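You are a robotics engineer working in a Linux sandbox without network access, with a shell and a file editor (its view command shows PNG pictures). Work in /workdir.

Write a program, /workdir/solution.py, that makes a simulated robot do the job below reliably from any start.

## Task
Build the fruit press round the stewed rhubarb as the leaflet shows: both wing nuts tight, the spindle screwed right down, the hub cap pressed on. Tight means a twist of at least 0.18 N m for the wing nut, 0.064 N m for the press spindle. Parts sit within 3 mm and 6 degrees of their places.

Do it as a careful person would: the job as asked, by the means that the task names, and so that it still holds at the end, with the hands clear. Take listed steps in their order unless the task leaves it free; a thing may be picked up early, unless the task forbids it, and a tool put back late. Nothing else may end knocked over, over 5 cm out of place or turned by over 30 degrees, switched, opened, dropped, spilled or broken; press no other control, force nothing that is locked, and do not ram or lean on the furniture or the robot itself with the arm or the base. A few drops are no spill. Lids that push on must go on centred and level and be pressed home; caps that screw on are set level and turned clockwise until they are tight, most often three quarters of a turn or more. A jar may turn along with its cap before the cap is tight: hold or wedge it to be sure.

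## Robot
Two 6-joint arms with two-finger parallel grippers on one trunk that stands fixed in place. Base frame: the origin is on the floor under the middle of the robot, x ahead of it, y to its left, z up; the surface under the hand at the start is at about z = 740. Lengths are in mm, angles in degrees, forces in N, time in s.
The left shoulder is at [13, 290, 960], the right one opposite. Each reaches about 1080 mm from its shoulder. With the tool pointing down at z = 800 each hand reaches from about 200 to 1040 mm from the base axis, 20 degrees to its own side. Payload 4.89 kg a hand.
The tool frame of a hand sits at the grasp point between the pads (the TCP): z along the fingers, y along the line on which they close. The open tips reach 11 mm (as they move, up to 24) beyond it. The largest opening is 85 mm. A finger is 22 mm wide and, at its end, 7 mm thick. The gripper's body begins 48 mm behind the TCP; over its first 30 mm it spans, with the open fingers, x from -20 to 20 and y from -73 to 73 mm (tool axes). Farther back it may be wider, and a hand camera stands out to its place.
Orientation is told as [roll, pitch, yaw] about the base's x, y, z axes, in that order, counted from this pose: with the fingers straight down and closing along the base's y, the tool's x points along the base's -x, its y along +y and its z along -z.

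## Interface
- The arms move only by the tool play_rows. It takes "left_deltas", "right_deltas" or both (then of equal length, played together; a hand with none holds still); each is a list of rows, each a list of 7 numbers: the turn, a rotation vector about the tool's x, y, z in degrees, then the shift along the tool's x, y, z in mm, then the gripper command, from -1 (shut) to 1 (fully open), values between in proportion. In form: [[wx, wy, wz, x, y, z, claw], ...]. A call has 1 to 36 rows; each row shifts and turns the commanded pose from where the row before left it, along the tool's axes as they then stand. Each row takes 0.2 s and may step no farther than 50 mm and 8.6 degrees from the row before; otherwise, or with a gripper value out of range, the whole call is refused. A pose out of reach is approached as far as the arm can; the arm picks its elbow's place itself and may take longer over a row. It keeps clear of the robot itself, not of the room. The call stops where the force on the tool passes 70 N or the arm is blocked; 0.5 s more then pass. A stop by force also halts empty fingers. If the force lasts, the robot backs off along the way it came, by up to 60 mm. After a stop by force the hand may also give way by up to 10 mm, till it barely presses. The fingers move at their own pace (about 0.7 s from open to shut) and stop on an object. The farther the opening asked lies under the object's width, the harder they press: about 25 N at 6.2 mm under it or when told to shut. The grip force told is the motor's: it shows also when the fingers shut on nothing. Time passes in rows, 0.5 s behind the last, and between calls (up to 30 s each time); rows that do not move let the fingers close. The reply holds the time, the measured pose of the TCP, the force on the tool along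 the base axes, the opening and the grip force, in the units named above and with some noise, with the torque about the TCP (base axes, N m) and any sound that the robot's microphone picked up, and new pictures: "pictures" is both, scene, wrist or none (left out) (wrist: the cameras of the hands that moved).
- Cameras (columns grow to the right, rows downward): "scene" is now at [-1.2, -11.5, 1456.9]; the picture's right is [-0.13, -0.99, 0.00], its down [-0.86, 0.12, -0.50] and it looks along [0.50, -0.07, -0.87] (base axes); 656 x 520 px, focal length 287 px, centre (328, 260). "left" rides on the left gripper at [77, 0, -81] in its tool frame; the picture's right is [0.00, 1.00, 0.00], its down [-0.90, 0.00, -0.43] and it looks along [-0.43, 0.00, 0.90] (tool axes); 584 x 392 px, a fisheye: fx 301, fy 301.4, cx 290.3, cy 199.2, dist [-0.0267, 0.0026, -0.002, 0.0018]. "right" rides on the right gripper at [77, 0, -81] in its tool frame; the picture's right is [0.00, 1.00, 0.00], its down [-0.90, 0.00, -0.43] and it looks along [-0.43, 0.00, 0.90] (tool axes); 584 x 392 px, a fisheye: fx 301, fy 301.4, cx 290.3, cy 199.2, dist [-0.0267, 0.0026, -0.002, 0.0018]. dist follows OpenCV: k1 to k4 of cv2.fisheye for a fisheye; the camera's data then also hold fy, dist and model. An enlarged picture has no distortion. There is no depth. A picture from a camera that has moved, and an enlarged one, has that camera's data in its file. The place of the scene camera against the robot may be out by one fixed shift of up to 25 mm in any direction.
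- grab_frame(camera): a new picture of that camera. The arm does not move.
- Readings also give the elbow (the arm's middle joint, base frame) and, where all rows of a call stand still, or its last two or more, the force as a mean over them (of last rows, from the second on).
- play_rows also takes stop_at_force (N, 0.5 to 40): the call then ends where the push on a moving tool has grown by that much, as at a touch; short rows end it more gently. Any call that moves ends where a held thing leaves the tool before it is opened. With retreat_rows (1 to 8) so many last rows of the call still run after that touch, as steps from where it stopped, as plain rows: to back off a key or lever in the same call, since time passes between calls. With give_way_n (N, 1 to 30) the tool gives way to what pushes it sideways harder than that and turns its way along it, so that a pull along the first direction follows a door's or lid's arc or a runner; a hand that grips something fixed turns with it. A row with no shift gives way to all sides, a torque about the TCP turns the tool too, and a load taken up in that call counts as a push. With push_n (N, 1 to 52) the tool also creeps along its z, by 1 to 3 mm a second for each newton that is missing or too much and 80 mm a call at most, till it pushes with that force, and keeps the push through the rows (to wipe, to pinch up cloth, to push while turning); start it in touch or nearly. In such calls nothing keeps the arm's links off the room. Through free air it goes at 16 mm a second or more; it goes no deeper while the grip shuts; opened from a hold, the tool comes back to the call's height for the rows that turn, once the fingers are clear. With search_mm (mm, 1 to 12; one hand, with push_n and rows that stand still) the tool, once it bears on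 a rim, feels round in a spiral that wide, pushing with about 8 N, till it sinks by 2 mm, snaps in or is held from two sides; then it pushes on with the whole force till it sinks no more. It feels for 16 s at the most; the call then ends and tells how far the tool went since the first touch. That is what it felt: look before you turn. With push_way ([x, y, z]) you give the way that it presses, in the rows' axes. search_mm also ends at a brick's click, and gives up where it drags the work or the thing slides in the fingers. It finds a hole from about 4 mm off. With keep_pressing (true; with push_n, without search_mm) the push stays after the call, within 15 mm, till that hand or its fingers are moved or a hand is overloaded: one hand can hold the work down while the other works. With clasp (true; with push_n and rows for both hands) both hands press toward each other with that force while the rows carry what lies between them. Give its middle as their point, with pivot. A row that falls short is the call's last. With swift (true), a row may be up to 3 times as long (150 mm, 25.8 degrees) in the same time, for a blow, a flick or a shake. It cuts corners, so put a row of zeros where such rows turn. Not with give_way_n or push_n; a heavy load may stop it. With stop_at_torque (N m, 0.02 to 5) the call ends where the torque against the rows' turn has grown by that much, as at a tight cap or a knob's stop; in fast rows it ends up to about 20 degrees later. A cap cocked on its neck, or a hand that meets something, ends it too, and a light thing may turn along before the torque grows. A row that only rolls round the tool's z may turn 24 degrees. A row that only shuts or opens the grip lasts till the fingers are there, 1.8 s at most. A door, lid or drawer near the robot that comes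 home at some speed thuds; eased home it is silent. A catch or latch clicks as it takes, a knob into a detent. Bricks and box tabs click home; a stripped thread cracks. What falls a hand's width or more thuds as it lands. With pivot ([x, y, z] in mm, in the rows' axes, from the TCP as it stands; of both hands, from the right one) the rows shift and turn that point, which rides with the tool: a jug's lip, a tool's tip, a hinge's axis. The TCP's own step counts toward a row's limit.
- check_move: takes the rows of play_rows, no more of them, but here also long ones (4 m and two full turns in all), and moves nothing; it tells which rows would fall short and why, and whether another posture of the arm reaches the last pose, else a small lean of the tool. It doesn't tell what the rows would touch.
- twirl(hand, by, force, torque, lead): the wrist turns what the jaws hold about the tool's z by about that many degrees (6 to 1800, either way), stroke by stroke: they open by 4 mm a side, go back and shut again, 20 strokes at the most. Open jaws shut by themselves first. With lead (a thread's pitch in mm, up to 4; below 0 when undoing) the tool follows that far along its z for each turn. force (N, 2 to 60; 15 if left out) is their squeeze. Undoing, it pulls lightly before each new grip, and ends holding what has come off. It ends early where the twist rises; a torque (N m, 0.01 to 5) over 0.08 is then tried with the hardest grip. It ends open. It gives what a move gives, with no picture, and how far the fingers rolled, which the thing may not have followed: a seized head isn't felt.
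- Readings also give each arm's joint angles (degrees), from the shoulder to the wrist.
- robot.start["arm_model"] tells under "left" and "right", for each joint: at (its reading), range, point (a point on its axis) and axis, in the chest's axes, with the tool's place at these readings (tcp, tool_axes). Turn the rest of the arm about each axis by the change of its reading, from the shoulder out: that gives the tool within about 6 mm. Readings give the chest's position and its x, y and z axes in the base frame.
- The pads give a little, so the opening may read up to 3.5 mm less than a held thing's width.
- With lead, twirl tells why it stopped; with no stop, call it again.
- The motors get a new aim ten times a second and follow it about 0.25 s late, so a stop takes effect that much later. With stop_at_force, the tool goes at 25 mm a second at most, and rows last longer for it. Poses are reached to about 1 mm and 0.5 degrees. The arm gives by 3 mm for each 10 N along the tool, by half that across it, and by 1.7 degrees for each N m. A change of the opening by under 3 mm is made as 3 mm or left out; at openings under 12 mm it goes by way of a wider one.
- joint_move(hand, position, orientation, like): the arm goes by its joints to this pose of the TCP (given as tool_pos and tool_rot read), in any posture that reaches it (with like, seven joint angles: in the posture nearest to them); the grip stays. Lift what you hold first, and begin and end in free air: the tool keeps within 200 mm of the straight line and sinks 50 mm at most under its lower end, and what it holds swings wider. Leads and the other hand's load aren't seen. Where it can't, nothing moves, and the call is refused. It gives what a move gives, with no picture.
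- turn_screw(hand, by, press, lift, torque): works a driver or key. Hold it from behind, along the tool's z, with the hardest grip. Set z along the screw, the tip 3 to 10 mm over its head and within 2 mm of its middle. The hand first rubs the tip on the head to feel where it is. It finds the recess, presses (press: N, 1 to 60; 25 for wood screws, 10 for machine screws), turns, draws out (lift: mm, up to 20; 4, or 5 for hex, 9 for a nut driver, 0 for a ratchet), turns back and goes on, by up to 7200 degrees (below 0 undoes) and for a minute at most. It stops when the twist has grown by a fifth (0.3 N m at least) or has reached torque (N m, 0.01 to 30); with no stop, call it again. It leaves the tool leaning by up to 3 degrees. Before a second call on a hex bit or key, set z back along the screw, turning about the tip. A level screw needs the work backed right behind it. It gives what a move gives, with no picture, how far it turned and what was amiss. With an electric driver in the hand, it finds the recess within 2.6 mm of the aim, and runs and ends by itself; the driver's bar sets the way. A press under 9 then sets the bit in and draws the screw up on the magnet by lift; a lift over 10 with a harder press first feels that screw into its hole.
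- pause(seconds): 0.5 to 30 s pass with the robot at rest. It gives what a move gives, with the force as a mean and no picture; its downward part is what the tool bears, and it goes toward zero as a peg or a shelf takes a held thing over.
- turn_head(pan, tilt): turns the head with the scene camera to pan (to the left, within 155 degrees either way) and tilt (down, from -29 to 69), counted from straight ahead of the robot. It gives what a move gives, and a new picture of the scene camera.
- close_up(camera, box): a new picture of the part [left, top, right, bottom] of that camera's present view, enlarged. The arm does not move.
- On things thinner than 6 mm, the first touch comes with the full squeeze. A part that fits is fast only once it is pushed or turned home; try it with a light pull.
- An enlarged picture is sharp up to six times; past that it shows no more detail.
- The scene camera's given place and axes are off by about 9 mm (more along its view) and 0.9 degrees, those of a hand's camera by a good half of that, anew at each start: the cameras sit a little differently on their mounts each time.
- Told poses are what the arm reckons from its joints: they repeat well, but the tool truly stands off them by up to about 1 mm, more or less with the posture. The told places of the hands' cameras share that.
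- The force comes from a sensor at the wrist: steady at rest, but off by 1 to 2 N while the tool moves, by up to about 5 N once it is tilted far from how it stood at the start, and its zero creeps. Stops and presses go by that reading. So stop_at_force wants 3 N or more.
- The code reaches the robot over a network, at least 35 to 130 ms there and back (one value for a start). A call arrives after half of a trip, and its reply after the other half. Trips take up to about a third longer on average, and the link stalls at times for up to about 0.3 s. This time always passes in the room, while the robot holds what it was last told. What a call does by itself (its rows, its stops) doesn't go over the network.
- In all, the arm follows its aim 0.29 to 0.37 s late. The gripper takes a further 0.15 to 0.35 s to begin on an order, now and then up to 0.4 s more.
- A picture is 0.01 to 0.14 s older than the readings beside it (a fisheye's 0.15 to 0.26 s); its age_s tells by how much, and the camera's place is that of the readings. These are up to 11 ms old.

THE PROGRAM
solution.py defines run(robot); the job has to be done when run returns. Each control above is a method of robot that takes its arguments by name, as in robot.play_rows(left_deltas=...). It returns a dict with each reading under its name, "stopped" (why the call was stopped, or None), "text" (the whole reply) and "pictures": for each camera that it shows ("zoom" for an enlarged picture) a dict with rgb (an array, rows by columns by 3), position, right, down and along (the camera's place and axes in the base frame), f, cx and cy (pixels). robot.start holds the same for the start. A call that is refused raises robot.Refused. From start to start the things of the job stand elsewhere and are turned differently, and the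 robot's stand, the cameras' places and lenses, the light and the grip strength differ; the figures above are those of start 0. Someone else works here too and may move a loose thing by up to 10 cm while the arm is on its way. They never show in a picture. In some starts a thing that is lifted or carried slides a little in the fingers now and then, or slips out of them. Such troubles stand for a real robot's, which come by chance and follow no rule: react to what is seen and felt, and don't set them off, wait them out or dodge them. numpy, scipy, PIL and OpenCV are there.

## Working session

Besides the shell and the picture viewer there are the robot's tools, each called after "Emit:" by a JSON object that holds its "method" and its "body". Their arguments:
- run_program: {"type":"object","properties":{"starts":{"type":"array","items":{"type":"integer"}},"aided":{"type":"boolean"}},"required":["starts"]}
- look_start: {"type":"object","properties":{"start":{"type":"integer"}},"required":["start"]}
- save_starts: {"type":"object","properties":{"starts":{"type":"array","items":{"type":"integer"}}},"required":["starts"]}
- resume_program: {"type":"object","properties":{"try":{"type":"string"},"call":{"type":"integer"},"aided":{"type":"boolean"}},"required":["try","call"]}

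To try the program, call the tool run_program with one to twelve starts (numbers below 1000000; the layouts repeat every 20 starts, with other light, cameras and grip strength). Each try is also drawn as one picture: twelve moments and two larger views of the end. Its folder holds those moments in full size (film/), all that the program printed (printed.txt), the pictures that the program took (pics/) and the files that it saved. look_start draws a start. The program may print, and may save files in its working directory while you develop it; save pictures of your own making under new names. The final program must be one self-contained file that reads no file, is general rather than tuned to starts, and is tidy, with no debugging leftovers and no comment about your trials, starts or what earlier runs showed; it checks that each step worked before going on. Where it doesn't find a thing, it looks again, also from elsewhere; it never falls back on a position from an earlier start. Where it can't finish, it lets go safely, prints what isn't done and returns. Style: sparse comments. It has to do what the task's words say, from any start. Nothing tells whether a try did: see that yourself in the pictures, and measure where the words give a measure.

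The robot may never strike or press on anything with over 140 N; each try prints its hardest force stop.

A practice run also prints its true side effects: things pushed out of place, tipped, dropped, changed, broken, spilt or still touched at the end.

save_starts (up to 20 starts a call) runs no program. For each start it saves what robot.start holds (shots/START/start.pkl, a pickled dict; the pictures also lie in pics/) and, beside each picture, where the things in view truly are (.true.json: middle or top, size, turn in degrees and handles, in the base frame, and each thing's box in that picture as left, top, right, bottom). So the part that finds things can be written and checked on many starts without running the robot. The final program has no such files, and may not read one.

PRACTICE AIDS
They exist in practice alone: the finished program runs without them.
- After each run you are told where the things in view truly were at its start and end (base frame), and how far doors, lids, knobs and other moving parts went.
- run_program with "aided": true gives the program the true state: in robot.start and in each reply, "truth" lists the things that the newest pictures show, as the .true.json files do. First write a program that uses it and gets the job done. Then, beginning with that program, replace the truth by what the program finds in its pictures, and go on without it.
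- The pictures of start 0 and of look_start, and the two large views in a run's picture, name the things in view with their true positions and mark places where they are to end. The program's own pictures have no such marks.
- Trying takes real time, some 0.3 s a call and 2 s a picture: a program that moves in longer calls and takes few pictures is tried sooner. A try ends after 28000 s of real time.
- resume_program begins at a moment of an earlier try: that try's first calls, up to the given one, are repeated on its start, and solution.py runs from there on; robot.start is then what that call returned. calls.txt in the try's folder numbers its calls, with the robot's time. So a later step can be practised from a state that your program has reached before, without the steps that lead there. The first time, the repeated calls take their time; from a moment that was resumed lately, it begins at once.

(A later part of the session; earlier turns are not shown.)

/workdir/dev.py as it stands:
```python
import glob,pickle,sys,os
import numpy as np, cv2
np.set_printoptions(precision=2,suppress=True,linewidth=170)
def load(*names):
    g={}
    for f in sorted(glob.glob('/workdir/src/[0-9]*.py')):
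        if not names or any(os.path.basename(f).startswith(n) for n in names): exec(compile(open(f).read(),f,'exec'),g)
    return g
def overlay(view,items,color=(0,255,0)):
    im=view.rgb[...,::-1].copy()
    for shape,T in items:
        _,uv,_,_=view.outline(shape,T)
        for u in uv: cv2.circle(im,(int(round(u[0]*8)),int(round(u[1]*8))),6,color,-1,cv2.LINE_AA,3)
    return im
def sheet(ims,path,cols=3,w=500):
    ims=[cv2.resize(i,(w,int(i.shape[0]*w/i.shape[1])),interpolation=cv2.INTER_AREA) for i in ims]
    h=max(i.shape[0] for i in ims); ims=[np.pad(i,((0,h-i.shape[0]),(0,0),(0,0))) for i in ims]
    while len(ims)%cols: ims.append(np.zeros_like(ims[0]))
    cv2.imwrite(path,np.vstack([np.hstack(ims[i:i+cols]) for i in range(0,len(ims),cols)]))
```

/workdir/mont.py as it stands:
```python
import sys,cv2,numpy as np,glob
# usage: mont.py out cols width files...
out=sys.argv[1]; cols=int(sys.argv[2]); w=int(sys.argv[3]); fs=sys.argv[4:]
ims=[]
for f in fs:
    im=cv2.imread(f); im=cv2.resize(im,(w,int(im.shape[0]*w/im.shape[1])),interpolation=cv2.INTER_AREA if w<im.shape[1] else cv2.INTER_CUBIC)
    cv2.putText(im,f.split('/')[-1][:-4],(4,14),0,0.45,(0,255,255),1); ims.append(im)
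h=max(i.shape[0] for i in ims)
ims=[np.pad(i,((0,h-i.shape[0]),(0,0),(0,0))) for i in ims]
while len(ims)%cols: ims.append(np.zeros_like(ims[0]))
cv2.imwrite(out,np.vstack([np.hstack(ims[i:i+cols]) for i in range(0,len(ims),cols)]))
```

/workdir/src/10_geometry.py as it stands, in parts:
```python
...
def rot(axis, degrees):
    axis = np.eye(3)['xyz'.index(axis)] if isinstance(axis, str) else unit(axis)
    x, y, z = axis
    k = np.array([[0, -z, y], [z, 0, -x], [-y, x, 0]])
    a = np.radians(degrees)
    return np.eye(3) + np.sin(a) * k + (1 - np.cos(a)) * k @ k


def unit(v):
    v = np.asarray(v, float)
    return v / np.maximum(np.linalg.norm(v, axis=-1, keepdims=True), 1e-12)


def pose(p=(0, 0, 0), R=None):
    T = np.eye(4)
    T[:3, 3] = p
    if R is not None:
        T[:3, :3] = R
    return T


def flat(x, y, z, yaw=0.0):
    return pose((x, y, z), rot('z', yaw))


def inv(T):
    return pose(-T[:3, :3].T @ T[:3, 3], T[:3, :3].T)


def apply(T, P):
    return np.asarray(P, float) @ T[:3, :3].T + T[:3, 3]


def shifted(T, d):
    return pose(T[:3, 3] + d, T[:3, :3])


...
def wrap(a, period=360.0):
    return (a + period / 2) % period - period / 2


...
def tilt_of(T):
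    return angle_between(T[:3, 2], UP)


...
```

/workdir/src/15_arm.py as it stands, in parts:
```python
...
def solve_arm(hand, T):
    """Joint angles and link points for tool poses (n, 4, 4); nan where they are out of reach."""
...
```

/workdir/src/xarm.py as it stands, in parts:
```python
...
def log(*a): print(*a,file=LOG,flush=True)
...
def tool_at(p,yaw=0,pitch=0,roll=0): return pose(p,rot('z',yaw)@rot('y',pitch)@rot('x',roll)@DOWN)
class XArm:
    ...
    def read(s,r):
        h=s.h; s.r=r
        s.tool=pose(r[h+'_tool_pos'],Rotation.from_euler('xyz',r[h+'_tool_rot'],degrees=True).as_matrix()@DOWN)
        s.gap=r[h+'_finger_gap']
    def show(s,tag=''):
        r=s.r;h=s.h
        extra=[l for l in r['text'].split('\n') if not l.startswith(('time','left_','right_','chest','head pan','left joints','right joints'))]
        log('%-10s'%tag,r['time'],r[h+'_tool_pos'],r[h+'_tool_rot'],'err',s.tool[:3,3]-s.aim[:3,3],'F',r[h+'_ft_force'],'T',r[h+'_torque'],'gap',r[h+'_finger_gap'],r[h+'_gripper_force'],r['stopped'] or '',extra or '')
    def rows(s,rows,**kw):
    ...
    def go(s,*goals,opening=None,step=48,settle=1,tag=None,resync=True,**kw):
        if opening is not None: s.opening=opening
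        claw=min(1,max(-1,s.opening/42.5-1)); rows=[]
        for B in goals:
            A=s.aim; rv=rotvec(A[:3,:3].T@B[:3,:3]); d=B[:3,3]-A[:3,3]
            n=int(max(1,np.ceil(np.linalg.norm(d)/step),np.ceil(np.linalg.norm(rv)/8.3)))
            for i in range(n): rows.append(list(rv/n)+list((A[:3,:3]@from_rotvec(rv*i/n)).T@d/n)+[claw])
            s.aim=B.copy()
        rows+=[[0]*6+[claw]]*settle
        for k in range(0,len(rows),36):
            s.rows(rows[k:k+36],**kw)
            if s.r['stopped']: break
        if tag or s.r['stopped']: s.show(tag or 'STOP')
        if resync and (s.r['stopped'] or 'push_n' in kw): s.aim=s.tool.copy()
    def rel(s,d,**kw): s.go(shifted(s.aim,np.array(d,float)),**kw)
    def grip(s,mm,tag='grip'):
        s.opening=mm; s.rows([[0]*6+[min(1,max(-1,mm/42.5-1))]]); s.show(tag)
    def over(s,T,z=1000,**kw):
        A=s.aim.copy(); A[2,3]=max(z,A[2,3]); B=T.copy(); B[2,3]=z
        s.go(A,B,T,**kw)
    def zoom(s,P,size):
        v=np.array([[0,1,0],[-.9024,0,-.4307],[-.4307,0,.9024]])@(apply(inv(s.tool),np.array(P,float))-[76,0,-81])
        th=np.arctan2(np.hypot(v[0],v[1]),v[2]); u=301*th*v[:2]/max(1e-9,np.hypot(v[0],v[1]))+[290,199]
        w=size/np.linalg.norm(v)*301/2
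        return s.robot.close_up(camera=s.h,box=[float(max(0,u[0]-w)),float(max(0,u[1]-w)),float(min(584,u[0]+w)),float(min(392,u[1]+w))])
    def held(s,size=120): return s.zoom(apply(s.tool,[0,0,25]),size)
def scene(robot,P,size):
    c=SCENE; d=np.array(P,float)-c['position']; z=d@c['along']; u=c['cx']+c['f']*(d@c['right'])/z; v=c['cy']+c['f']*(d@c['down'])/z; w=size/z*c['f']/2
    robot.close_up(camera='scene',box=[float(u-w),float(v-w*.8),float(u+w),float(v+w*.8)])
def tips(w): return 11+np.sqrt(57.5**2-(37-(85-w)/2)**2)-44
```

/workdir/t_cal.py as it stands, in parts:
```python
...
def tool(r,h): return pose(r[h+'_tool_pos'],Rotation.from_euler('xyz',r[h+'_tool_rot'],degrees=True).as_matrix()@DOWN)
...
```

View /workdir/pics/a.png

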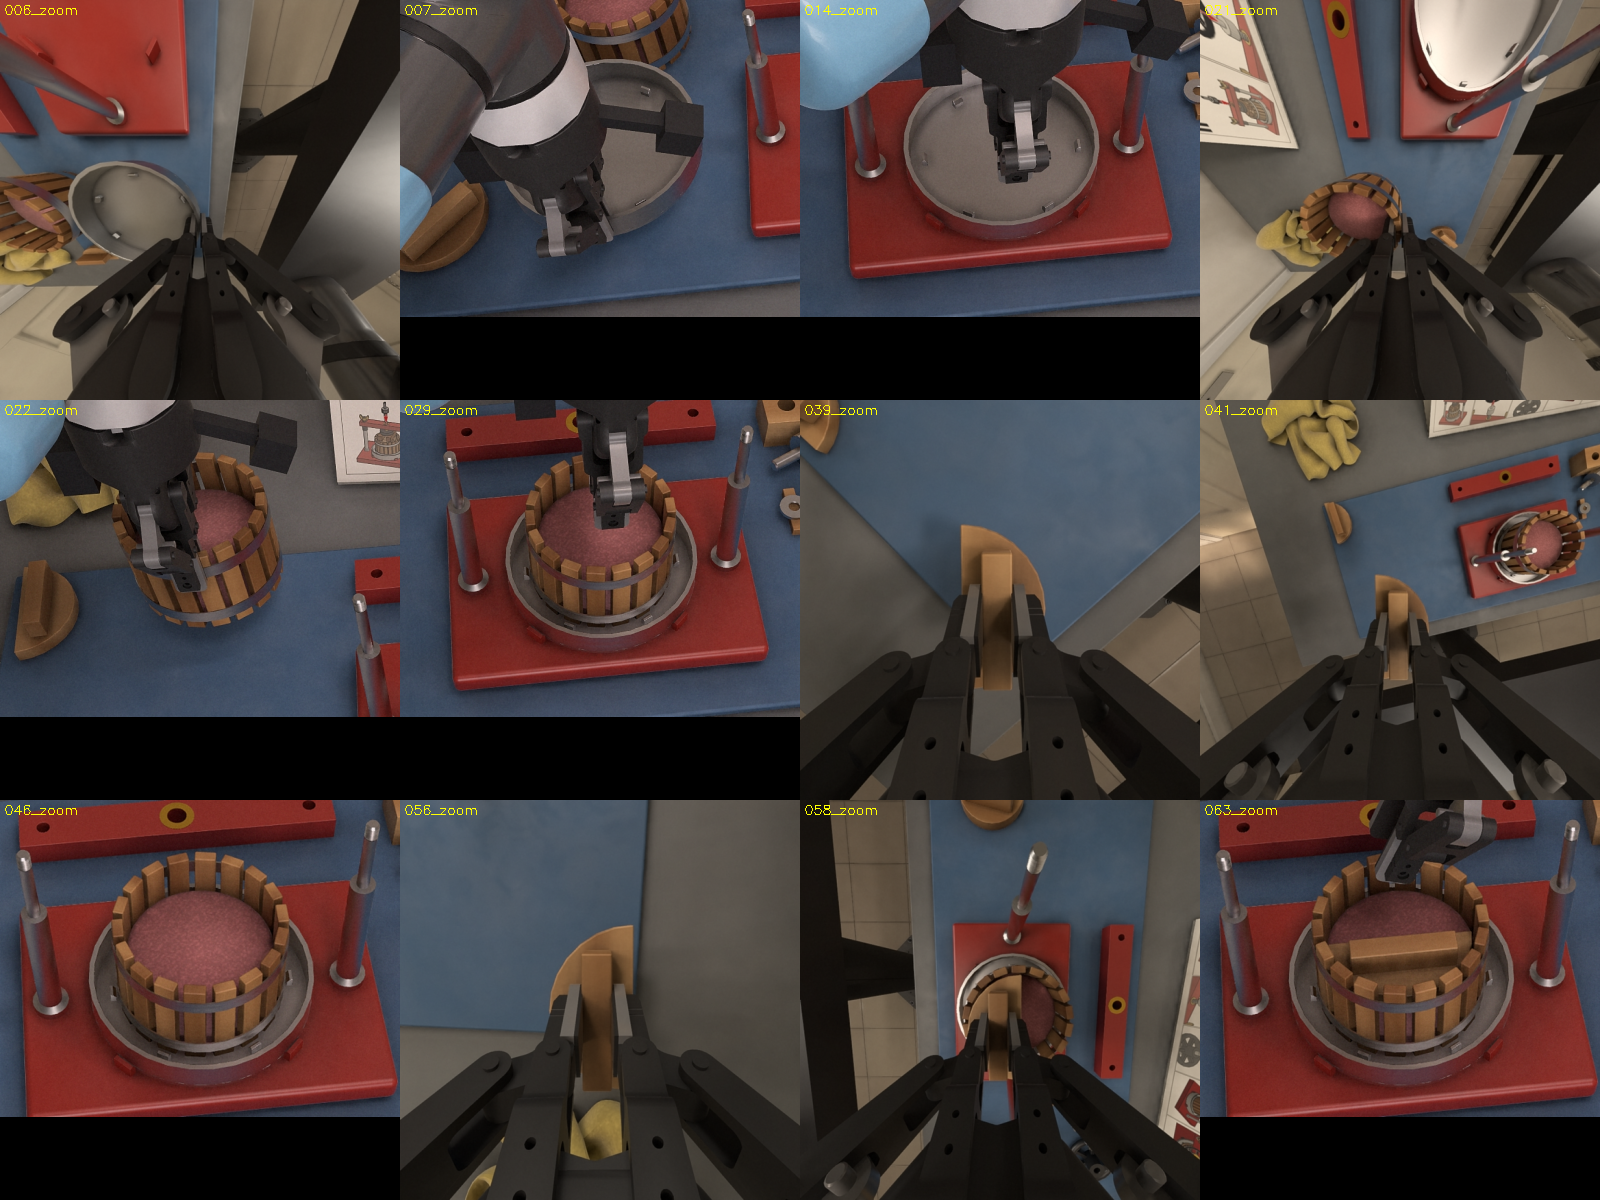

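```bash
cd /workdir; sed -n 25,36p runs/009_start1/calls.txt | cut -c1-150; cat > t_cap.py <<'EOF'
from dev import *
for s in range(20):
    st=pickle.load(open(f'shots/{s}/start.pkl','rb'))
    out=[]
    for c in ('scene','right'):
        p=st['pictures'][c]; hsv=cv2.cvtColor(p['rgb'],cv2.COLOR_RGB2HSV).astype(int)
        m=((hsv[...,0]>=17)&(hsv[...,0]<=32)&(hsv[...,1]>170)&(hsv[...,2]>90)).astype(np.uint8)
        n,lab,stt,cen=cv2.connectedComponentsWithStats(m)
        for i in range(1,n):
            if stt[i,4]<(25 if c=='scene' else 150): continue
            u=(cen[i]+.5-[p['cx'],p['cy']])/p['f']
            if c!='scene': r=np.linalg.norm(u); u=u/r*np.tan(r*(1+0.0267*r*r))
            d=np.array(p['along'])+u[0]*np.array(p['right'])+u[1]*np.array(p['down']); P=p['position']+d*(758-p['position'][2])/d[2]
            if P[1]<100 and P[1]>-650 and P[0]<900: out.append((c,P[:2].round(),stt[i,4]))
    print(s,out)
EOF
python3 t_cap.py
```

```text
25 41.5 s play_rows
26 42.4 s play_rows
27 43.3 s play_rows
28 44.2 s play_rows
29 45.1 s play_rows
30 47.0 s play_rows
31 47.1 s close_up
32 49.4 s play_rows
33 49.5 s close_up
34 52.6 s play_rows
35 53.9 s play_rows
36 55.8 s play_rows
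0 [('right', array([ 471., -465.]), np.int32(251))]
1 [('right', array([ 441., -487.]), np.int32(155)), ('right', array([ 552., -494.]), np.int32(211))]
2 [('scene', array([ 377., -355.]), np.int32(36))]
3 [('right', array([ 622., -440.]), np.int32(151)), ('right', array([ 782., -431.]), np.int32(181))]
4 [('right', array([ 513., -486.]), np.int32(162))]
5 []
6 [('right', array([ 531., -393.]), np.int32(208)), ('right', array([ 615., -312.]), np.int32(161))]
7 [('scene', array([ 418., -442.]), np.int32(29))]
8 [('right', array([ 610., -376.]), np.int32(232))]
9 [('right', array([ 453., -545.]), np.int32(235)), ('right', array([ 480., -481.]), np.int32(182))]
10 []
11 []
12 []
13 [('scene', array([ 595., -411.]), np.int32(27)), ('right', array([ 583., -380.]), np.int32(259))]
14 [('scene', array([ 488., -476.]), np.int32(28)), ('right', array([ 391., -533.]), np.int32(153)), ('right', array([ 496., -504.]), np.int32(205))]
15 [('scene', array([ 536., -389.]), np.int32(44)), ('scene', array([ 416., -278.]), np.int32(33)), ('right', array([ 459., -360.]), np.int32(154))]
16 []
17 [('right', array([ 642., -451.]), np.int32(168))]
18 [('right', array([ 534., -405.]), np.int32(188)), ('right', array([ 603., -417.]), np.int32(259))]
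19 []
```

```bash
cd /workdir; python3 mont.py pics/a.png 2 800 shots/1/pics/000_right.png shots/1/pics/000_scene.png; sed -n 15,24p runs/009_start1/calls.txt
```

```text
15 24.3 s play_rows
16 26.2 s play_rows
17 26.2 s close_up
18 26.3 s close_up
19 30.0 s play_rows
20 32.6 s play_rows
21 33.9 s play_rows
22 35.8 s play_rows
23 35.8 s close_up
24 39.8 s play_rows
```

View /workdir/pics/a.png

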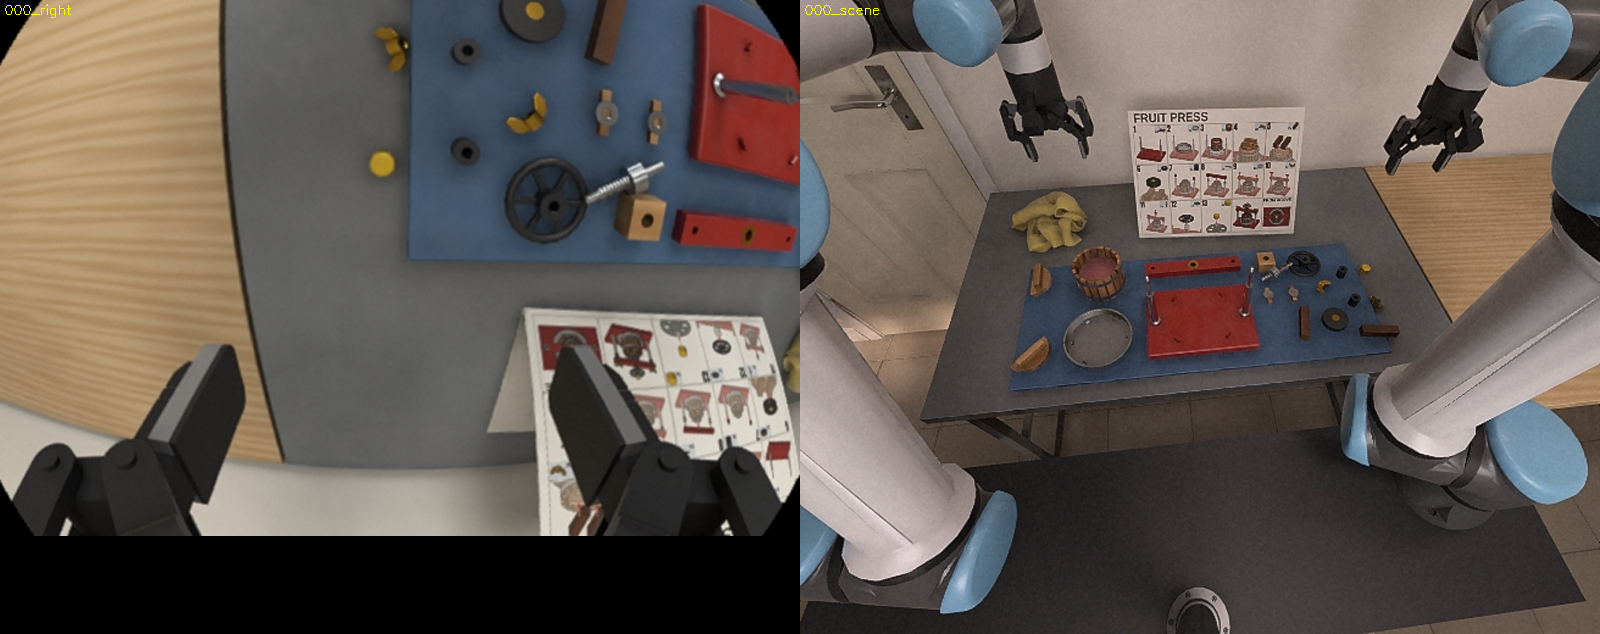

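```bash
cd /workdir; cat > x2.py <<'EOF'
def run(robot):
    global SCENE
    SCENE=robot.grab_frame(camera='scene')['pictures']['scene']
    L,R=XArm(robot,'left'),XArm(robot,'right')
    B=np.array([440.,-60,749])
    for (x,y,yaw),goal,gy in (((388,302,137),-90,180),((603,314,-177),90,180)):
        P=flat(x,y,749,yaw)@pose((0,-24,0))
        Q=flat(B[0],B[1],822,goal)
        G=tool_at((0,20,15+24),gy,20)
        L.over(P@G,opening=35,tag='at board')
        L.grip(0)
        L.over(shifted(Q@G,(0,0,40)),z=1000,tag='over')
        L.rel((0,0,-47),stop_at_force=6,tag='down',step=5)
        L.grip(24); L.rel((0,0,100),tag='up',settle=3)
    L.over(tool_at((450,400,1050)))
    def do(name,P,Q,G,w,up=12,op=16,**kw):
        R.over(P@G,opening=w+op,tag='at '+name)
        R.grip(0); R.rel((0,0,40),settle=3); R.held(90)
        R.over(shifted(Q@G,(0,0,up)),z=1020,tag='over',settle=3); R.held(90)
        R.rel((0,0,-up-6),stop_at_force=6,tag='down',step=5)
        R.grip(w+8); R.rel((0,0,60),tag='up',settle=3); R.held(120)
    do('block',flat(409,-294,749,-103+90),flat(440,-40,853,0),tool_at((0,0,5+24),0),20)
    do('block',flat(369,-453,749,172-90),flat(440,-80,853,0),tool_at((0,0,5+24),0),20)
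    do('pad',flat(411,-366,749,0),flat(440,-60,873,0),tool_at((0,0,3+19.5),0),58)
    scene(robot,B+(0,0,100),250)
    do('collar',flat(541,-423,749,0),flat(440,40,874.5,0),tool_at((0,0,8+24),0),22,up=66)
    do('collar',flat(455,-425,749,0),flat(440,-160,874.5,0),tool_at((0,0,8+24),0),22,up=66)
    do('beam',flat(600,-60,749,90),flat(440,-60,898.5,90),tool_at((0,0,4+23),0),34,up=42)
    do('washer',flat(495,-290,757,0),flat(440,40,918.5,0),tool_at((0,0,-1.5+24),0),24,up=20)
    do('washer',flat(495,-230,757,0),flat(440,-160,918.5,0),tool_at((0,0,-1.5+24),0),24,up=20)
    R.over(tool_at((500,-350,1020)))
    scene(robot,B+(0,0,150),270)
EOF
cat src/10_geometry.py src/15_arm.py src/xarm.py x2.py > solution.py; sed -i "s/r\['stopped'\] or '',extra or '')/'STOP' if r['stopped'] else '',[e[:150] for e in extra if 'changed by as much' not in e] or '')/" src/xarm.py solution.py
```

```text
(no output)
```

Emit:
{"method": "resume_program", "body": {"try": "009_start1", "call": 22}}

```text
start 1: the program ran to its end; ended at 209 s after 97 calls; force stops 0; side effects: none; picture: runs/010_start1/film.png
truly, at the start (base frame, mm): juice pan middle [415.0, 165.0, 761.0], turned -90.0 degrees; press basket middle [580.0, 165.0, 786.0], turned -90.0 degrees; half-round board middle [388.0, 302.0, 764.0], turned 137.0 degrees; pressing block middle [409.0, -294.0, 759.0], turned -103.0 degrees; spacer collar middle [541.0, -423.0, 761.0], turned 47.0 degrees; thick washer middle [495.0, -230.0, 758.0], turned -90.0 degrees; half-round board middle [603.0, 314.0, 764.0], turned -177.0 degrees; pressing block middle [369.0, -453.0, 759.0], turned 172.0 degrees; spacer collar middle [455.0, -425.0, 761.0], turned -94.0 degrees; thick washer middle [495.0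, -290.0, 758.0], turned -90.0 degrees; pressure pad middle [411.0, -366.0, 756.0], turned -88.0 degrees; cross beam middle [600.0, -60.0, 759.0], turned -90.0 degrees; hand wheel middle [585.0, -340.0, 759.0], turned -90.0 degrees; wing nut middle [507.0, -366.0, 757.0], turned -44.0 degrees; wing nut middle [452.0, -485.0, 748.0], turned 21.0 degrees; press spindle middle [557.0, -263.0, 764.0], turned 94.0 degrees
truly, at the end (base frame, mm): juice pan middle [439.0, -60.0, 785.0], turned -90.0 degrees; press basket middle [441.0, -60.0, 814.0], turned -90.0 degrees; half-round board middle [464.0, -60.0, 837.0], turned -90.0 degrees; pressing block middle [440.0, -40.0, 863.0], turned -90.0 degrees; spacer collar middle [440.0, 41.0, 887.0], turned 41.0 degrees; thick washer middle [442.0, -160.0, 928.0], turned -93.0 degrees; half-round board middle [417.0, -60.0, 837.0], turned 90.0 degrees; pressing block middle [439.0, -80.0, 863.0], turned 90.0 degrees; spacer collar middle [440.0, -160.0, 887.0], turned -108.0 degrees; thick washer middle [425.0, -144.0, 889.0], turned -50.0 degrees; pressure pad middle [441.0, -60.0, 880.0], turned -88.0 degrees; cross beam middle [440.0, -35.0, 915.0], turned -89.0 degrees; hand wheel middle [585.0, -340.0, 759.0], turned -90.0 degrees; wing nut middle [505.0, -364.0, 757.0], turned -44.0 degrees; wing nut middle [452.0, -485.0, 748.0], turned 21.0 degrees; press spindle middle [558.0, -263.0, 764.0], turned 35.0 degrees
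```

```bash
cd /workdir; cut -c1-210 runs/010_start1/log.txt | grep -v '^up' | tail -n +9; python3 mont.py pics/a.png 7 228 runs/010_start1/pics/*zoom.png
```

```text
down       68.4 [420.7, -60.3, 861.5] [0.1, 20.1, -89.9] err [ 0.7 -0.3  7.5] F [-0.7, -0.6, 0.2] T [0.12, -0.14, -0.05] gap 14.1 25.1 STOP 
grip       69.7 [420.7, -60.2, 861.5] [0.1, 20.1, -89.9] err [0.  0.1 0. ] F [-0.8, -0.7, -0.3] T [0.1, -0.13, -0.04] gap 24.0 0.0  
at block   79.4 [408.6, -294.4, 778.3] [-0.2, 0.0, -13.1] err [-0.4 -0.4  0.3] F [-0.3, 0.0, 0.1] T [-0.01, -0.04, 0.02] gap 36.8 0.0  
grip       80.7 [408.6, -294.4, 778.2] [-0.2, 0.0, -13.1] err [-0.4 -0.4  0.2] F [0.0, -0.1, 0.3] T [0.02, 0.0, 0.03] gap 20.0 24.3  
over       86.4 [439.6, -40.9, 893.9] [-0.1, 0.0, -0.2] err [-0.4 -0.9 -0.1] F [0.0, -0.4, 0.2] T [0.05, 0.0, 0.03] gap 20.0 24.6  
down       88.1 [439.7, -39.9, 882.0] [-0.1, -0.1, -0.1] err [-0.3  0.1  6. ] F [0.4, -0.1, 0.7] T [0.02, -0.01, 0.01] gap 20.0 24.8 STOP 
grip       89.4 [439.6, -39.9, 882.0] [-0.1, -0.1, -0.1] err [-0.1  0.   0. ] F [-0.2, -0.4, 0.5] T [0.04, -0.04, 0.02] gap 28.0 0.0  
at block   95.5 [368.0, -452.9, 778.0] [-0.1, -0.1, 81.9] err [-1.   0.1  0. ] F [-0.4, 0.0, 0.4] T [-0.01, -0.06, 0.03] gap 36.0 0.1  
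grip       96.8 [368.0, -452.8, 778.1] [-0.1, -0.1, 81.9] err [-1.   0.2  0.1] F [-1.4, 1.2, 5.1] T [-0.07, -0.06, -0.01] gap 20.0 25.1  
over       103.3 [439.9, -80.5, 894.5] [0.0, 0.1, 0.1] err [-0.1 -0.5  0.5] F [-0.6, -0.4, 0.2] T [0.06, -0.08, 0.0] gap 20.0 25.1  
down       105.0 [440.5, -80.2, 882.2] [0.0, 0.0, 0.1] err [ 0.5 -0.2  6.2] F [0.1, 0.3, 1.0] T [-0.03, -0.06, 0.03] gap 20.0 24.6 STOP 
grip       106.7 [440.5, -80.2, 882.2] [-0.1, 0.0, 0.1] err [0. 0. 0.] F [0.0, -0.4, 0.3] T [0.05, -0.02, 0.02] gap 28.0 0.1  
at pad     112.0 [410.2, -366.7, 772.5] [-0.1, 0.0, 0.1] err [-0.8 -0.7  1. ] F [-0.2, -0.2, 0.6] T [0.04, -0.04, 0.02] gap 73.9 0.0  
grip       114.2 [410.1, -366.5, 772.4] [0.0, -0.1, 0.1] err [-0.9 -0.5  0.9] F [-1.1, 0.2, 1.9] T [0.05, 0.0, 0.01] gap 57.3 24.7  
over       120.1 [439.5, -59.7, 907.7] [0.1, 0.0, 0.1] err [-0.5  0.3  0.2] F [-0.1, 0.1, -2.2] T [-0.03, -0.03, 0.02] gap 57.3 25.1  
down       121.6 [439.3, -59.8, 896.9] [0.1, 0.0, 0.1] err [-0.7  0.2  7.4] F [0.3, 0.3, -1.8] T [0.01, 0.0, 0.02] gap 57.3 24.7 STOP 
grip       123.0 [439.3, -59.8, 896.9] [0.1, 0.0, 0.1] err [0. 0. 0.] F [0.1, -0.1, -0.2] T [0.01, 0.0, 0.01] gap 66.4 0.0  
at collar  128.5 [540.7, -422.9, 780.8] [0.0, 0.1, 0.1] err [-0.3  0.1 -0.2] F [-0.2, -0.1, 0.4] T [0.01, -0.03, 0.02] gap 38.4 0.0  
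grip       129.8 [540.7, -422.8, 780.9] [0.0, 0.1, 0.1] err [-0.3  0.2 -0.1] F [-0.5, -0.5, 0.2] T [0.07, -0.08, 0.02] gap 21.6 25.0  
over       135.9 [440.1, 40.3, 972.3] [0.1, 0.0, 0.1] err [ 0.1  0.3 -0.2] F [0.1, 0.0, 0.2] T [0.0, 0.01, 0.0] gap 21.6 24.7  
down       137.5 [440.3, 40.9, 960.6] [0.1, 0.0, 0.1] err [ 0.3  0.9 60.1] F [-0.3, -0.3, -0.1] T [0.03, -0.04, 0.0] gap 21.6 24.8 STOP 
grip       138.8 [440.2, 40.9, 960.6] [0.1, 0.0, 0.1] err [-0.1  0.   0. ] F [-0.5, 0.1, 0.1] T [-0.01, -0.08, 0.0] gap 29.6 0.1  
at collar  145.1 [453.2, -426.4, 782.3] [0.0, 0.1, 0.1] err [-1.8 -1.4  1.3] F [0.2, -0.1, -0.1] T [0.03, 0.03, 0.01] gap 37.6 0.1  
grip       146.6 [453.3, -426.4, 782.3] [0.0, 0.1, 0.1] err [-1.7 -1.4  1.3] F [0.1, -0.2, 0.2] T [0.03, 0.02, 0.02] gap 22.1 25.1  
over       151.9 [439.5, -160.4, 972.7] [0.1, 0.0, 0.1] err [-0.5 -0.4  0.2] F [0.0, -0.5, 0.1] T [0.05, 0.0, 0.02] gap 22.1 24.8  
down       153.5 [439.5, -160.4, 962.3] [0.0, 0.0, 0.1] err [-0.5 -0.4 61.8] F [-0.2, -0.2, 0.1] T [0.03, -0.04, 0.02] gap 22.1 24.8 STOP 
grip       154.8 [439.5, -160.4, 962.4] [0.0, 0.0, 0.1] err [0.  0.  0.1] F [0.3, 0.0, 0.3] T [0.01, 0.04, 0.02] gap 30.1 0.0  
at beam    161.5 [601.0, -60.7, 776.2] [-0.1, 0.3, 89.7] err [ 1.  -0.7  0.2] F [2.2, 0.9, 0.5] T [0.02, -0.01, 0.02] gap 50.4 1.2  
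grip       163.6 [600.2, -61.4, 777.0] [0.0, 0.1, 89.3] err [ 0.2 -1.4  1. ] F [-0.2, -0.3, 2.2] T [-0.09, -0.07, -0.1] gap 33.9 24.6  
over       168.7 [440.3, -60.1, 967.6] [0.1, 0.2, 89.6] err [ 0.3 -0.1  0.1] F [-0.3, -0.1, -3.1] T [-0.16, -0.05, 0.02] gap 33.9 24.7  
down       171.6 [440.2, -61.0, 924.6] [0.0, -0.3, 89.6] err [ 0.2 -1.   5.1] F [0.1, -0.7, 1.5] T [0.0, -0.03, 0.03] gap 33.9 24.4 STOP 
grip       172.9 [440.2, -61.0, 924.6] [0.0, -0.3, 89.6] err [0. 0. 0.] F [0.0, -0.1, 0.4] T [-0.01, -0.03, 0.03] gap 41.6 0.0  
at washer  179.0 [494.1, -289.7, 778.7] [0.3, 0.0, -0.1] err [-0.9  0.3 -0.8] F [0.0, -0.2, 0.4] T [0.02, 0.0, 0.01] gap 41.6 0.0  
grip       181.2 [494.1, -289.6, 778.6] [0.3, 0.0, -0.1] err [-0.9  0.4 -0.9] F [-0.1, 0.1, 0.5] T [-0.03, -0.03, 0.01] gap 24.0 25.1  
over       186.9 [440.2, 38.7, 981.4] [1.3, -0.4, 0.0] err [ 0.2 -1.3 20.4] F [-4.2, -12.5, 45.2] T [0.47, 0.1, 0.07] gap 24.0 25.3  
down       188.0 [440.3, 39.2, 982.3] [0.8, -0.4, -0.1] err [ 0.3 -0.8 47.3] F [-0.6, -2.5, 5.5] T [0.0, 0.01, 0.04] gap 24.0 24.5 STOP 
grip       189.8 [440.1, 39.0, 982.8] [0.7, -0.3, -0.1] err [-0.2 -0.2  0.5] F [-0.3, -1.2, 1.7] T [-0.03, 0.0, 0.02] gap 31.7 0.1  
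at washer  195.3 [492.8, -231.1, 779.9] [-0.9, 0.5, -0.1] err [-2.2 -1.1  0.4] F [-0.2, -0.4, 0.4] T [0.05, -0.05, 0.01] gap 40.0 0.0  
grip       196.8 [492.7, -231.2, 780.0] [-0.8, 0.5, 0.0] err [-2.3 -1.2  0.5] F [-0.1, -0.3, 0.4] T [0.03, -0.02, 0.02] gap 24.0 24.8  
over       201.4 [439.1, -159.4, 961.5] [-0.8, 0.4, 0.0] err [-0.9  0.6  0.5] F [-0.3, -0.1, 0.1] T [0.03, -0.05, 0.03] gap 24.0 25.3  
down       203.1 [439.0, -159.3, 950.5] [-0.8, 0.4, 0.0] err [-1.   0.7 15.5] F [-0.5, -0.4, -0.2] T [0.05, -0.09, 0.0] gap 24.0 24.8 STOP 
grip       204.4 [439.0, -159.4, 950.8] [-0.8, 0.4, 0.0] err [ 0.  -0.1  0.3] F [-0.2, -0.6, -0.2] T [0.06, -0.04, 0.02] gap 32.0 0.0  
```

View /workdir/pics/a.png

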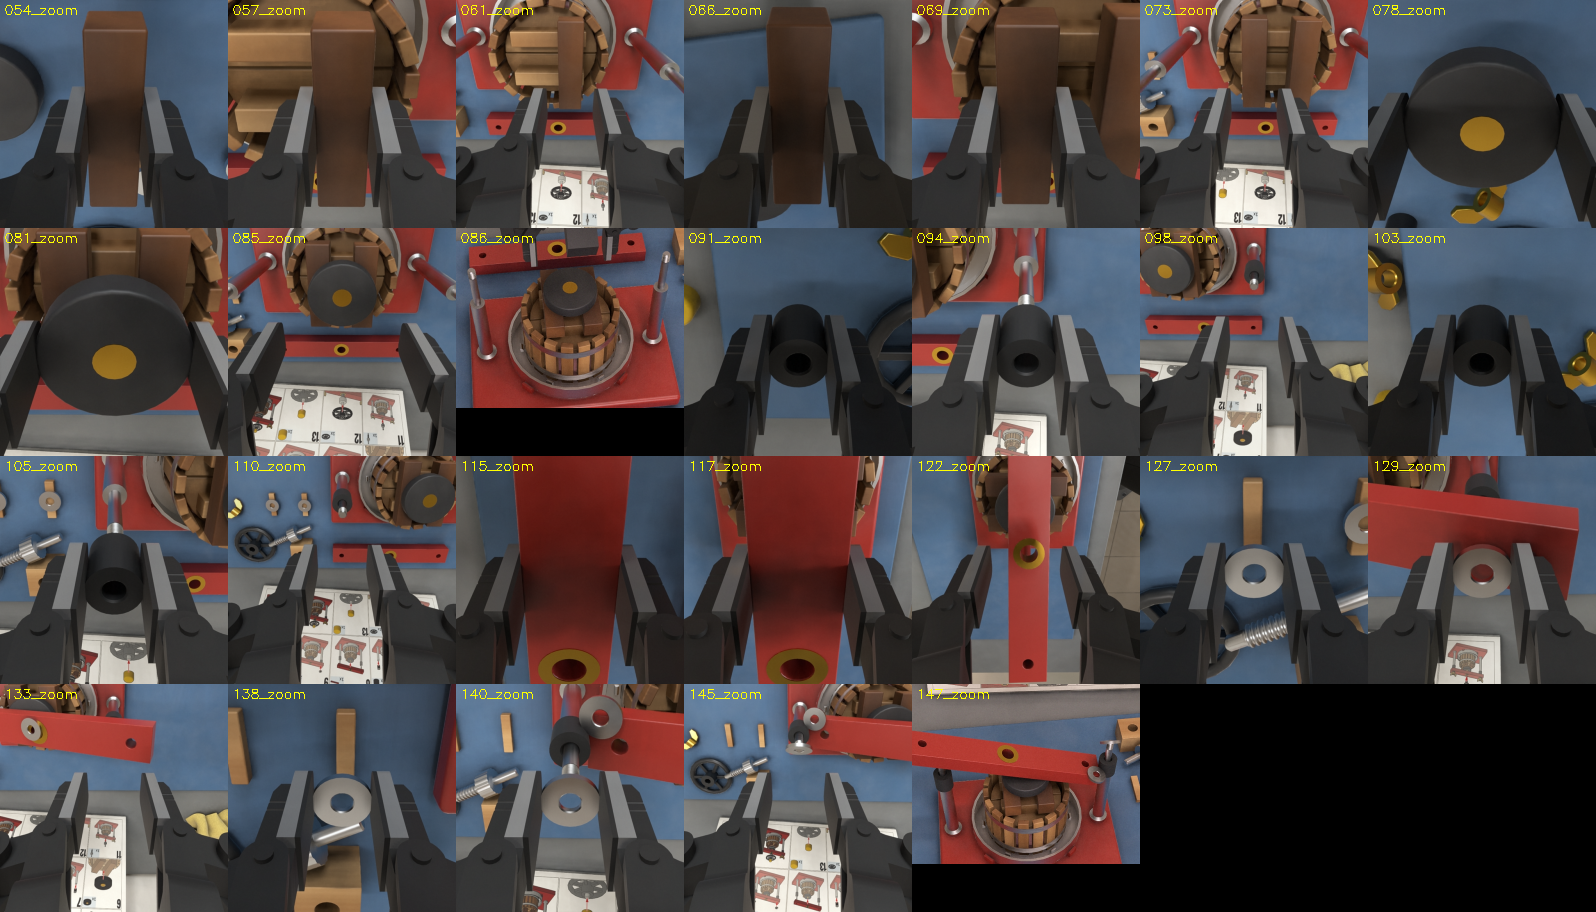

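```bash
cd /workdir; awk '{print $1,$2,$4}' runs/010_start1/calls.txt | sed -n 82,92p | tr '\n' ';'; python3 - <<'EOF'
s=open('/workdir/src/xarm.py').read()
s=s.replace("""        if resync and (s.r['stopped'] or 'push_n' in kw): s.aim=s.tool.copy()""",
"""        if s.r['stopped'] or 'push_n' in kw:
            d=unit(s.aim[:3,3]-start[:3,3]) if np.linalg.norm(s.aim[:3,3]-start[:3,3])>.1 else s.aim[:3,2]
            if 'push_n' in kw or 'stop_at_torque' in kw: s.aim=s.tool.copy()
            else: s.aim=shifted(s.aim,d*((s.tool[:3,3]-s.aim[:3,3])@d))""").replace("rows=[]\n        for B in goals","rows=[]; start=s.aim.copy()\n        for B in goals")
s+='''
def truth(robot,h,name,near):
    r=robot.grab_frame(camera=h); t=r['truth']; t=t['things'] if isinstance(t,dict) else t
    c=[x for x in t if name in x['name']]
    x=min(c,key=lambda x:np.hypot(x['centre'][0]-near[0],x['centre'][1]-near[1])); log('truth',x); return x
'''
open('/workdir/src/xarm.py','w').write(s)
EOF
cat > x3.py <<'EOF'
def run(robot):
    global SCENE
    SCENE=robot.grab_frame(camera='scene')['pictures']['scene']
    R=XArm(robot,'right')
    B=np.array([440.,-60,749])
    def do(name,P,Q,G,w,up=12,op=16,**kw):
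        R.over(P@G,opening=w+op,tag='at '+name)
        R.grip(0)
        R.over(shifted(Q@G,(0,0,up)),z=1020,tag='over',settle=3); R.held(90)
        R.rel((0,0,-up-6),stop_at_force=15,tag='down',step=5)
        if R.tool[2,3]>(Q@G)[2,3]+5:
            R.go(R.aim,push_n=10,search_mm=4,tag='search',settle=1)
            R.go(shifted(R.aim,(0,0,(Q@G)[2,3]-6-R.aim[2,3])),stop_at_force=15,tag='down',step=5)
        R.grip(w+8); R.rel((0,0,60),tag='up',settle=3)
    R.over(tool_at((600,-60,900),60),z=1020,opening=60)
    t=truth(robot,'right','beam',(600,-60))
    do('beam',flat(*t['centre'][:2],749,t['yaw']+180),flat(440,-60,898.5,90),tool_at((0,0,4+23),0),34,up=42)
    do('washer',flat(495,-290,757,0),flat(440,40,918.5,0),tool_at((0,0,-1.5+24),0),24,up=20)
    do('washer',flat(495,-230,757,0),flat(440,-160,918.5,0),tool_at((0,0,-1.5+24),0),24,up=20)
    scene(robot,B+(0,0,150),270)
    # lying nut
    R.over(tool_at((505,-364,870),46,10),opening=56)
    t=truth(robot,'right','nut',(505,-364)); R.zoom((505,-364,757),70)
    N=pose(t['centre'],rot('z',t['yaw'])@rot('x',90))@pose((0,0,-11))
    tip=apply(N,(0,0,20)); tip[2]=749+0.8+11*np.sin(np.radians(12))
    T=tool_at(tip,t['yaw']+90,-12)@pose((0,0,-tips(42)))
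    R.go(T@pose((0,0,-30)),T,tag='at nut'); R.grip(0); R.rel((0,0,50),settle=3); R.held(70)
    grip=inv(T)@N
    P=tool_at((0,0,0),-45,64); low=apply(P@grip,[(0,8.5,0),(0,-8.5,0)])
    P=shifted(P,np.r_[np.array([430,-320])-low.mean(0)[:2],749-low[:,2].min()])
    log('put',solve_arm('right',P[None])[0],tilt_of(P@grip))
    R.over(shifted(P,(0,0,10)),z=850,tag='over',settle=2)
    R.rel((0,0,-14),stop_at_force=4,tag='down',step=4); R.held(70); scene(robot,(430,-320,760),150)
    R.grip(56); R.go(R.aim@pose((0,0,-40)),shifted(R.aim@pose((0,0,-40)),(0,0,60)),tool_at((430,-320,870),-45,20),settle=3)
    t=truth(robot,'right','nut',(430,-320)); R.zoom((430,-320,757),70)
    if t['tilt']: return
    y=wrap(t['yaw']+90,180)
    R.over(tool_at((*t['centre'][:2],749+8+tips(42)),y),z=850,opening=54,tag='at nut'); R.grip(0)
    R.over(tool_at((440,-160,930.5+8+tips(42)+8),90),z=1020,tag='over',settle=3); R.held(70)
    R.rel((0,0,-20),stop_at_force=6,tag='down',step=3); R.held(70)
EOF
cat src/10_geometry.py src/15_arm.py src/xarm.py x3.py > solution.py
```

```text
82 151.9 play_rows;83 152.0 close_up;84 153.5 play_rows;85 154.8 play_rows;86 156.5 play_rows;87 156.6 close_up;88 161.5 play_rows;89 163.6 play_rows;90 165.1 play_rows;91 165.2 close_up;92 168.7 play_rows;
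```

Emit:
{"method": "resume_program", "body": {"try": "010_start1", "call": 86, "aided": true}}

```text
start 1: the program ran to its end; ended at 255 s after 48 calls; force stops 0; side effects: press nut0 is still touched; picture: runs/011_start1/film.png
truly, at the start (base frame, mm): juice pan middle [415.0, 165.0, 761.0], turned -90.0 degrees; press basket middle [580.0, 165.0, 786.0], turned -90.0 degrees; half-round board middle [388.0, 302.0, 764.0], turned 137.0 degrees; pressing block middle [409.0, -294.0, 759.0], turned -103.0 degrees; spacer collar middle [541.0, -423.0, 761.0], turned 47.0 degrees; thick washer middle [495.0, -230.0, 758.0], turned -90.0 degrees; half-round board middle [603.0, 314.0, 764.0], turned -177.0 degrees; pressing block middle [369.0, -453.0, 759.0], turned 172.0 degrees; spacer collar middle [455.0, -425.0, 761.0], turned -94.0 degrees; thick washer middle [495.0, -290.0, 758.0], turned -90.0 degrees; pressure pad middle [411.0, -366.0, 756.0], turned -88.0 degrees; cross beam middle [600.0, -60.0, 759.0], turned -90.0 degrees; hand wheel middle [585.0, -340.0, 759.0], turned -90.0 degrees; wing nut middle [507.0, -366.0, 757.0], turned -44.0 degrees; wing nut middle [452.0, -485.0, 748.0], turned 21.0 degrees; press spindle middle [557.0, -263.0, 764.0], turned 94.0 degrees
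truly, at the end (base frame, mm): juice pan middle [439.0, -60.0, 785.0], turned -90.0 degrees; press basket middle [441.0, -60.0, 814.0], turned -90.0 degrees; half-round board middle [464.0, -60.0, 837.0], turned -90.0 degrees; pressing block middle [440.0, -40.0, 863.0], turned -91.0 degrees; spacer collar middle [440.0, 41.0, 887.0], turned 41.0 degrees; thick washer middle [440.0, -160.0, 900.0], turned -95.0 degrees; half-round board middle [417.0, -59.0, 837.0], turned 90.0 degrees; pressing block middle [439.0, -80.0, 863.0], turned 90.0 degrees; spacer collar middle [440.0, -160.0, 887.0], turned -107.0 degrees; thick washer middle [486.0, 28.0, 774.0], turned 63.0 degrees; pressure pad middle [441.0, -59.0, 880.0], turned -88.0 degrees; cross beam middle [439.0, -35.0, 915.0], turned -88.0 degrees; hand wheel middle [585.0, -340.0, 759.0], turned -90.0 degrees; wing nut middle [440.0, -160.0, 940.0], turned 0.0 degrees; wing nut middle [452.0, -485.0, 748.0], turned 21.0 degrees; press spindle middle [558.0, -263.0, 764.0], turned 34.0 degrees
```

```bash
cd /workdir; cut -c1-230 runs/011_start1/log.txt | grep -v '^up' ; python3 mont.py pics/a.png 5 320 $(ls runs/011_start1/pics/*zoom.png | tail -10)
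```

```text
truth {'name': 'cross beam', 'centre': [600.0, -60.0, 759.0], 'size': [236.0, 34.0, 20.0], 'yaw': -90.0, 'tilt': 0, 'foot_top_z': [749.0, 769.0]}
at beam    163.9 [601.4, -60.2, 775.6] [-0.2, 0.0, 89.9] err [ 1.4 -0.2 -0.4] F [2.4, 0.5, 0.3] T [-0.02, -0.11, -0.02] gap 50.4 1.3  
grip       166.0 [600.9, -60.9, 776.8] [0.0, 0.0, 89.4] err [ 0.9 -0.9  0.8] F [-0.4, -1.0, 2.2] T [0.06, -0.09, -0.19] gap 33.9 25.2  
over       169.8 [440.4, -59.8, 967.6] [0.0, 0.3, 89.8] err [0.4 0.2 0.1] F [-0.2, 0.1, -3.9] T [-0.21, -0.04, 0.02] gap 33.9 25.4  
down       172.8 [440.5, -60.8, 924.4] [0.0, -0.5, 89.8] err [ 0.5 -0.8  4.9] F [0.5, -0.7, -2.3] T [-0.2, 0.03, 0.03] gap 33.9 24.7 STOP 
grip       174.1 [440.5, -60.8, 924.5] [0.0, -0.6, 89.8] err [ 0.5 -0.8  0.1] F [-0.4, -0.5, 0.1] T [0.06, -0.06, 0.01] gap 41.6 0.0  
at washer  180.1 [495.3, -289.3, 777.8] [0.6, 0.1, -0.1] err [ 0.3  0.7 -1.7] F [-0.4, -0.2, 0.5] T [0.02, -0.06, 0.01] gap 41.6 0.1  
grip       182.3 [495.3, -289.3, 777.9] [0.6, 0.1, -0.1] err [ 0.3  0.7 -1.6] F [-0.6, 0.1, 0.0] T [-0.04, -0.1, 0.02] gap 24.0 24.9  
over       186.6 [440.6, 38.4, 981.1] [2.0, -0.3, 0.1] err [ 0.6 -1.6 20.1] F [-4.9, -10.2, 41.5] T [0.45, 0.22, 0.12] gap 24.0 25.2  
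down       188.0 [441.8, 39.0, 981.7] [2.5, -0.5, 0.2] err [ 1.8 -1.  46.7] F [-0.2, -1.6, 5.2] T [0.06, -0.01, 0.02] gap 24.0 24.5 STOP 
search     204.9 [445.4, 36.5, 980.9] [2.8, -0.5, 0.8] err [ 5.4 -3.5 -0.8] F [0.4, -0.7, 5.2] T [0.1, 0.03, 0.0] gap 24.0 24.5  ['the right tool went since the first touch: [3.5, -2.3, -0.9]']
down       206.2 [445.5, 36.5, 980.9] [2.9, -0.6, 0.8] err [ 0.1  0.  45.9] F [-0.7, -1.0, 2.5] T [-0.03, -0.03, 0.02] gap 24.0 24.8 STOP 
grip       207.5 [445.5, 35.9, 981.3] [2.4, -0.5, 1.3] err [ 0.1 -0.6  0.4] F [-0.4, -1.6, 1.7] T [0.02, -0.05, 0.01] gap 31.7 0.0  
at washer  212.9 [495.2, -231.2, 780.6] [-0.2, 0.3, 0.2] err [ 0.2 -1.2  1.1] F [-0.6, -0.5, 0.1] T [0.06, -0.09, 0.02] gap 39.7 0.1  
grip       214.2 [495.3, -231.1, 780.5] [-0.2, 0.3, 0.2] err [ 0.3 -1.1  1. ] F [-0.1, -0.1, 0.0] T [0.0, -0.04, 0.01] gap 24.0 25.3  
over       217.5 [441.1, -160.5, 961.7] [-0.2, 0.3, 0.2] err [ 1.1 -0.5  0.7] F [-0.2, -0.1, 0.0] T [0.01, -0.03, 0.01] gap 24.0 25.1  
down       219.7 [441.6, -159.6, 940.5] [0.0, 0.1, 0.2] err [1.6 0.4 5.5] F [-1.4, 2.0, 12.3] T [0.01, -0.02, 0.03] gap 23.7 24.5  
grip       221.4 [441.5, -159.6, 940.5] [0.0, 0.1, 0.2] err [1.5 0.4 5.5] F [-0.1, -0.2, 0.4] T [0.0, 0.0, 0.04] gap 32.8 0.0  
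truth {'name': 'wing nut', 'centre': [505.0, -364.0, 757.0], 'size': [42.0, 17.0, 22.0], 'yaw': -44.0, 'tilt': 90, 'foot_top_z': [743.0, 771.0]}
at nut     228.0 [496.3, -374.7, 775.9] [0.0, -11.4, 46.4] err [ 0.8 -0.9  1.9] F [-0.3, -0.9, 0.0] T [0.13, -0.03, 0.02] gap 56.8 0.0  
grip       230.2 [496.5, -375.4, 778.7] [0.4, -11.9, 46.3] err [ 1.  -1.6  4.7] F [-1.5, -1.0, 7.5] T [0.25, 0.19, 0.06] gap 28.0 24.7  
put [[-21.1  36.8 109.8  84.6  68.6  11. ]] 13.999999999999973
over       236.5 [437.9, -328.7, 790.7] [-0.7, 64.0, -45.3] err [ 0.5 -1.3  1.6] F [-0.4, -1.1, 0.0] T [-0.03, 0.02, -0.16] gap 28.0 24.6  
down       238.0 [438.3, -328.8, 780.8] [-0.7, 64.0, -45.3] err [ 0.9 -1.4  5.7] F [-0.8, -1.0, 0.3] T [-0.07, -0.02, -0.23] gap 27.5 24.3 STOP 
grip       239.5 [438.4, -328.8, 781.0] [-0.7, 64.0, -45.3] err [ 1.  -1.4  0.2] F [-1.0, -1.1, 0.9] T [-0.09, -0.05, -0.25] gap 56.3 0.0  
truth {'name': 'wing nut', 'centre': [436.0, -315.0, 760.0], 'size': [42.0, 17.0, 22.0], 'yaw': -86.0, 'tilt': 0, 'foot_top_z': [749.0, 771.0]}
at nut     245.7 [436.5, -315.9, 779.9] [-0.2, 0.3, 4.2] err [ 0.5 -0.9  0.5] F [-0.1, 0.1, 0.1] T [-0.01, 0.0, 0.01] gap 53.6 0.1  
grip       247.7 [436.5, -315.9, 780.0] [-0.2, 0.3, 4.2] err [ 0.5 -0.9  0.6] F [-0.1, -0.3, 0.2] T [0.05, 0.0, 0.03] gap 41.9 25.2  
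over       252.8 [440.7, -160.8, 968.9] [0.1, 0.0, 90.4] err [ 0.7 -0.8  0. ] F [-0.5, 0.3, 0.1] T [-0.05, -0.08, 0.03] gap 41.9 24.6  
down       254.5 [440.8, -160.4, 960.9] [0.1, 0.0, 90.4] err [ 0.8 -0.4 12. ] F [-0.1, 0.0, 0.3] T [0.02, -0.07, 0.03] gap 41.9 25.1 STOP 
```

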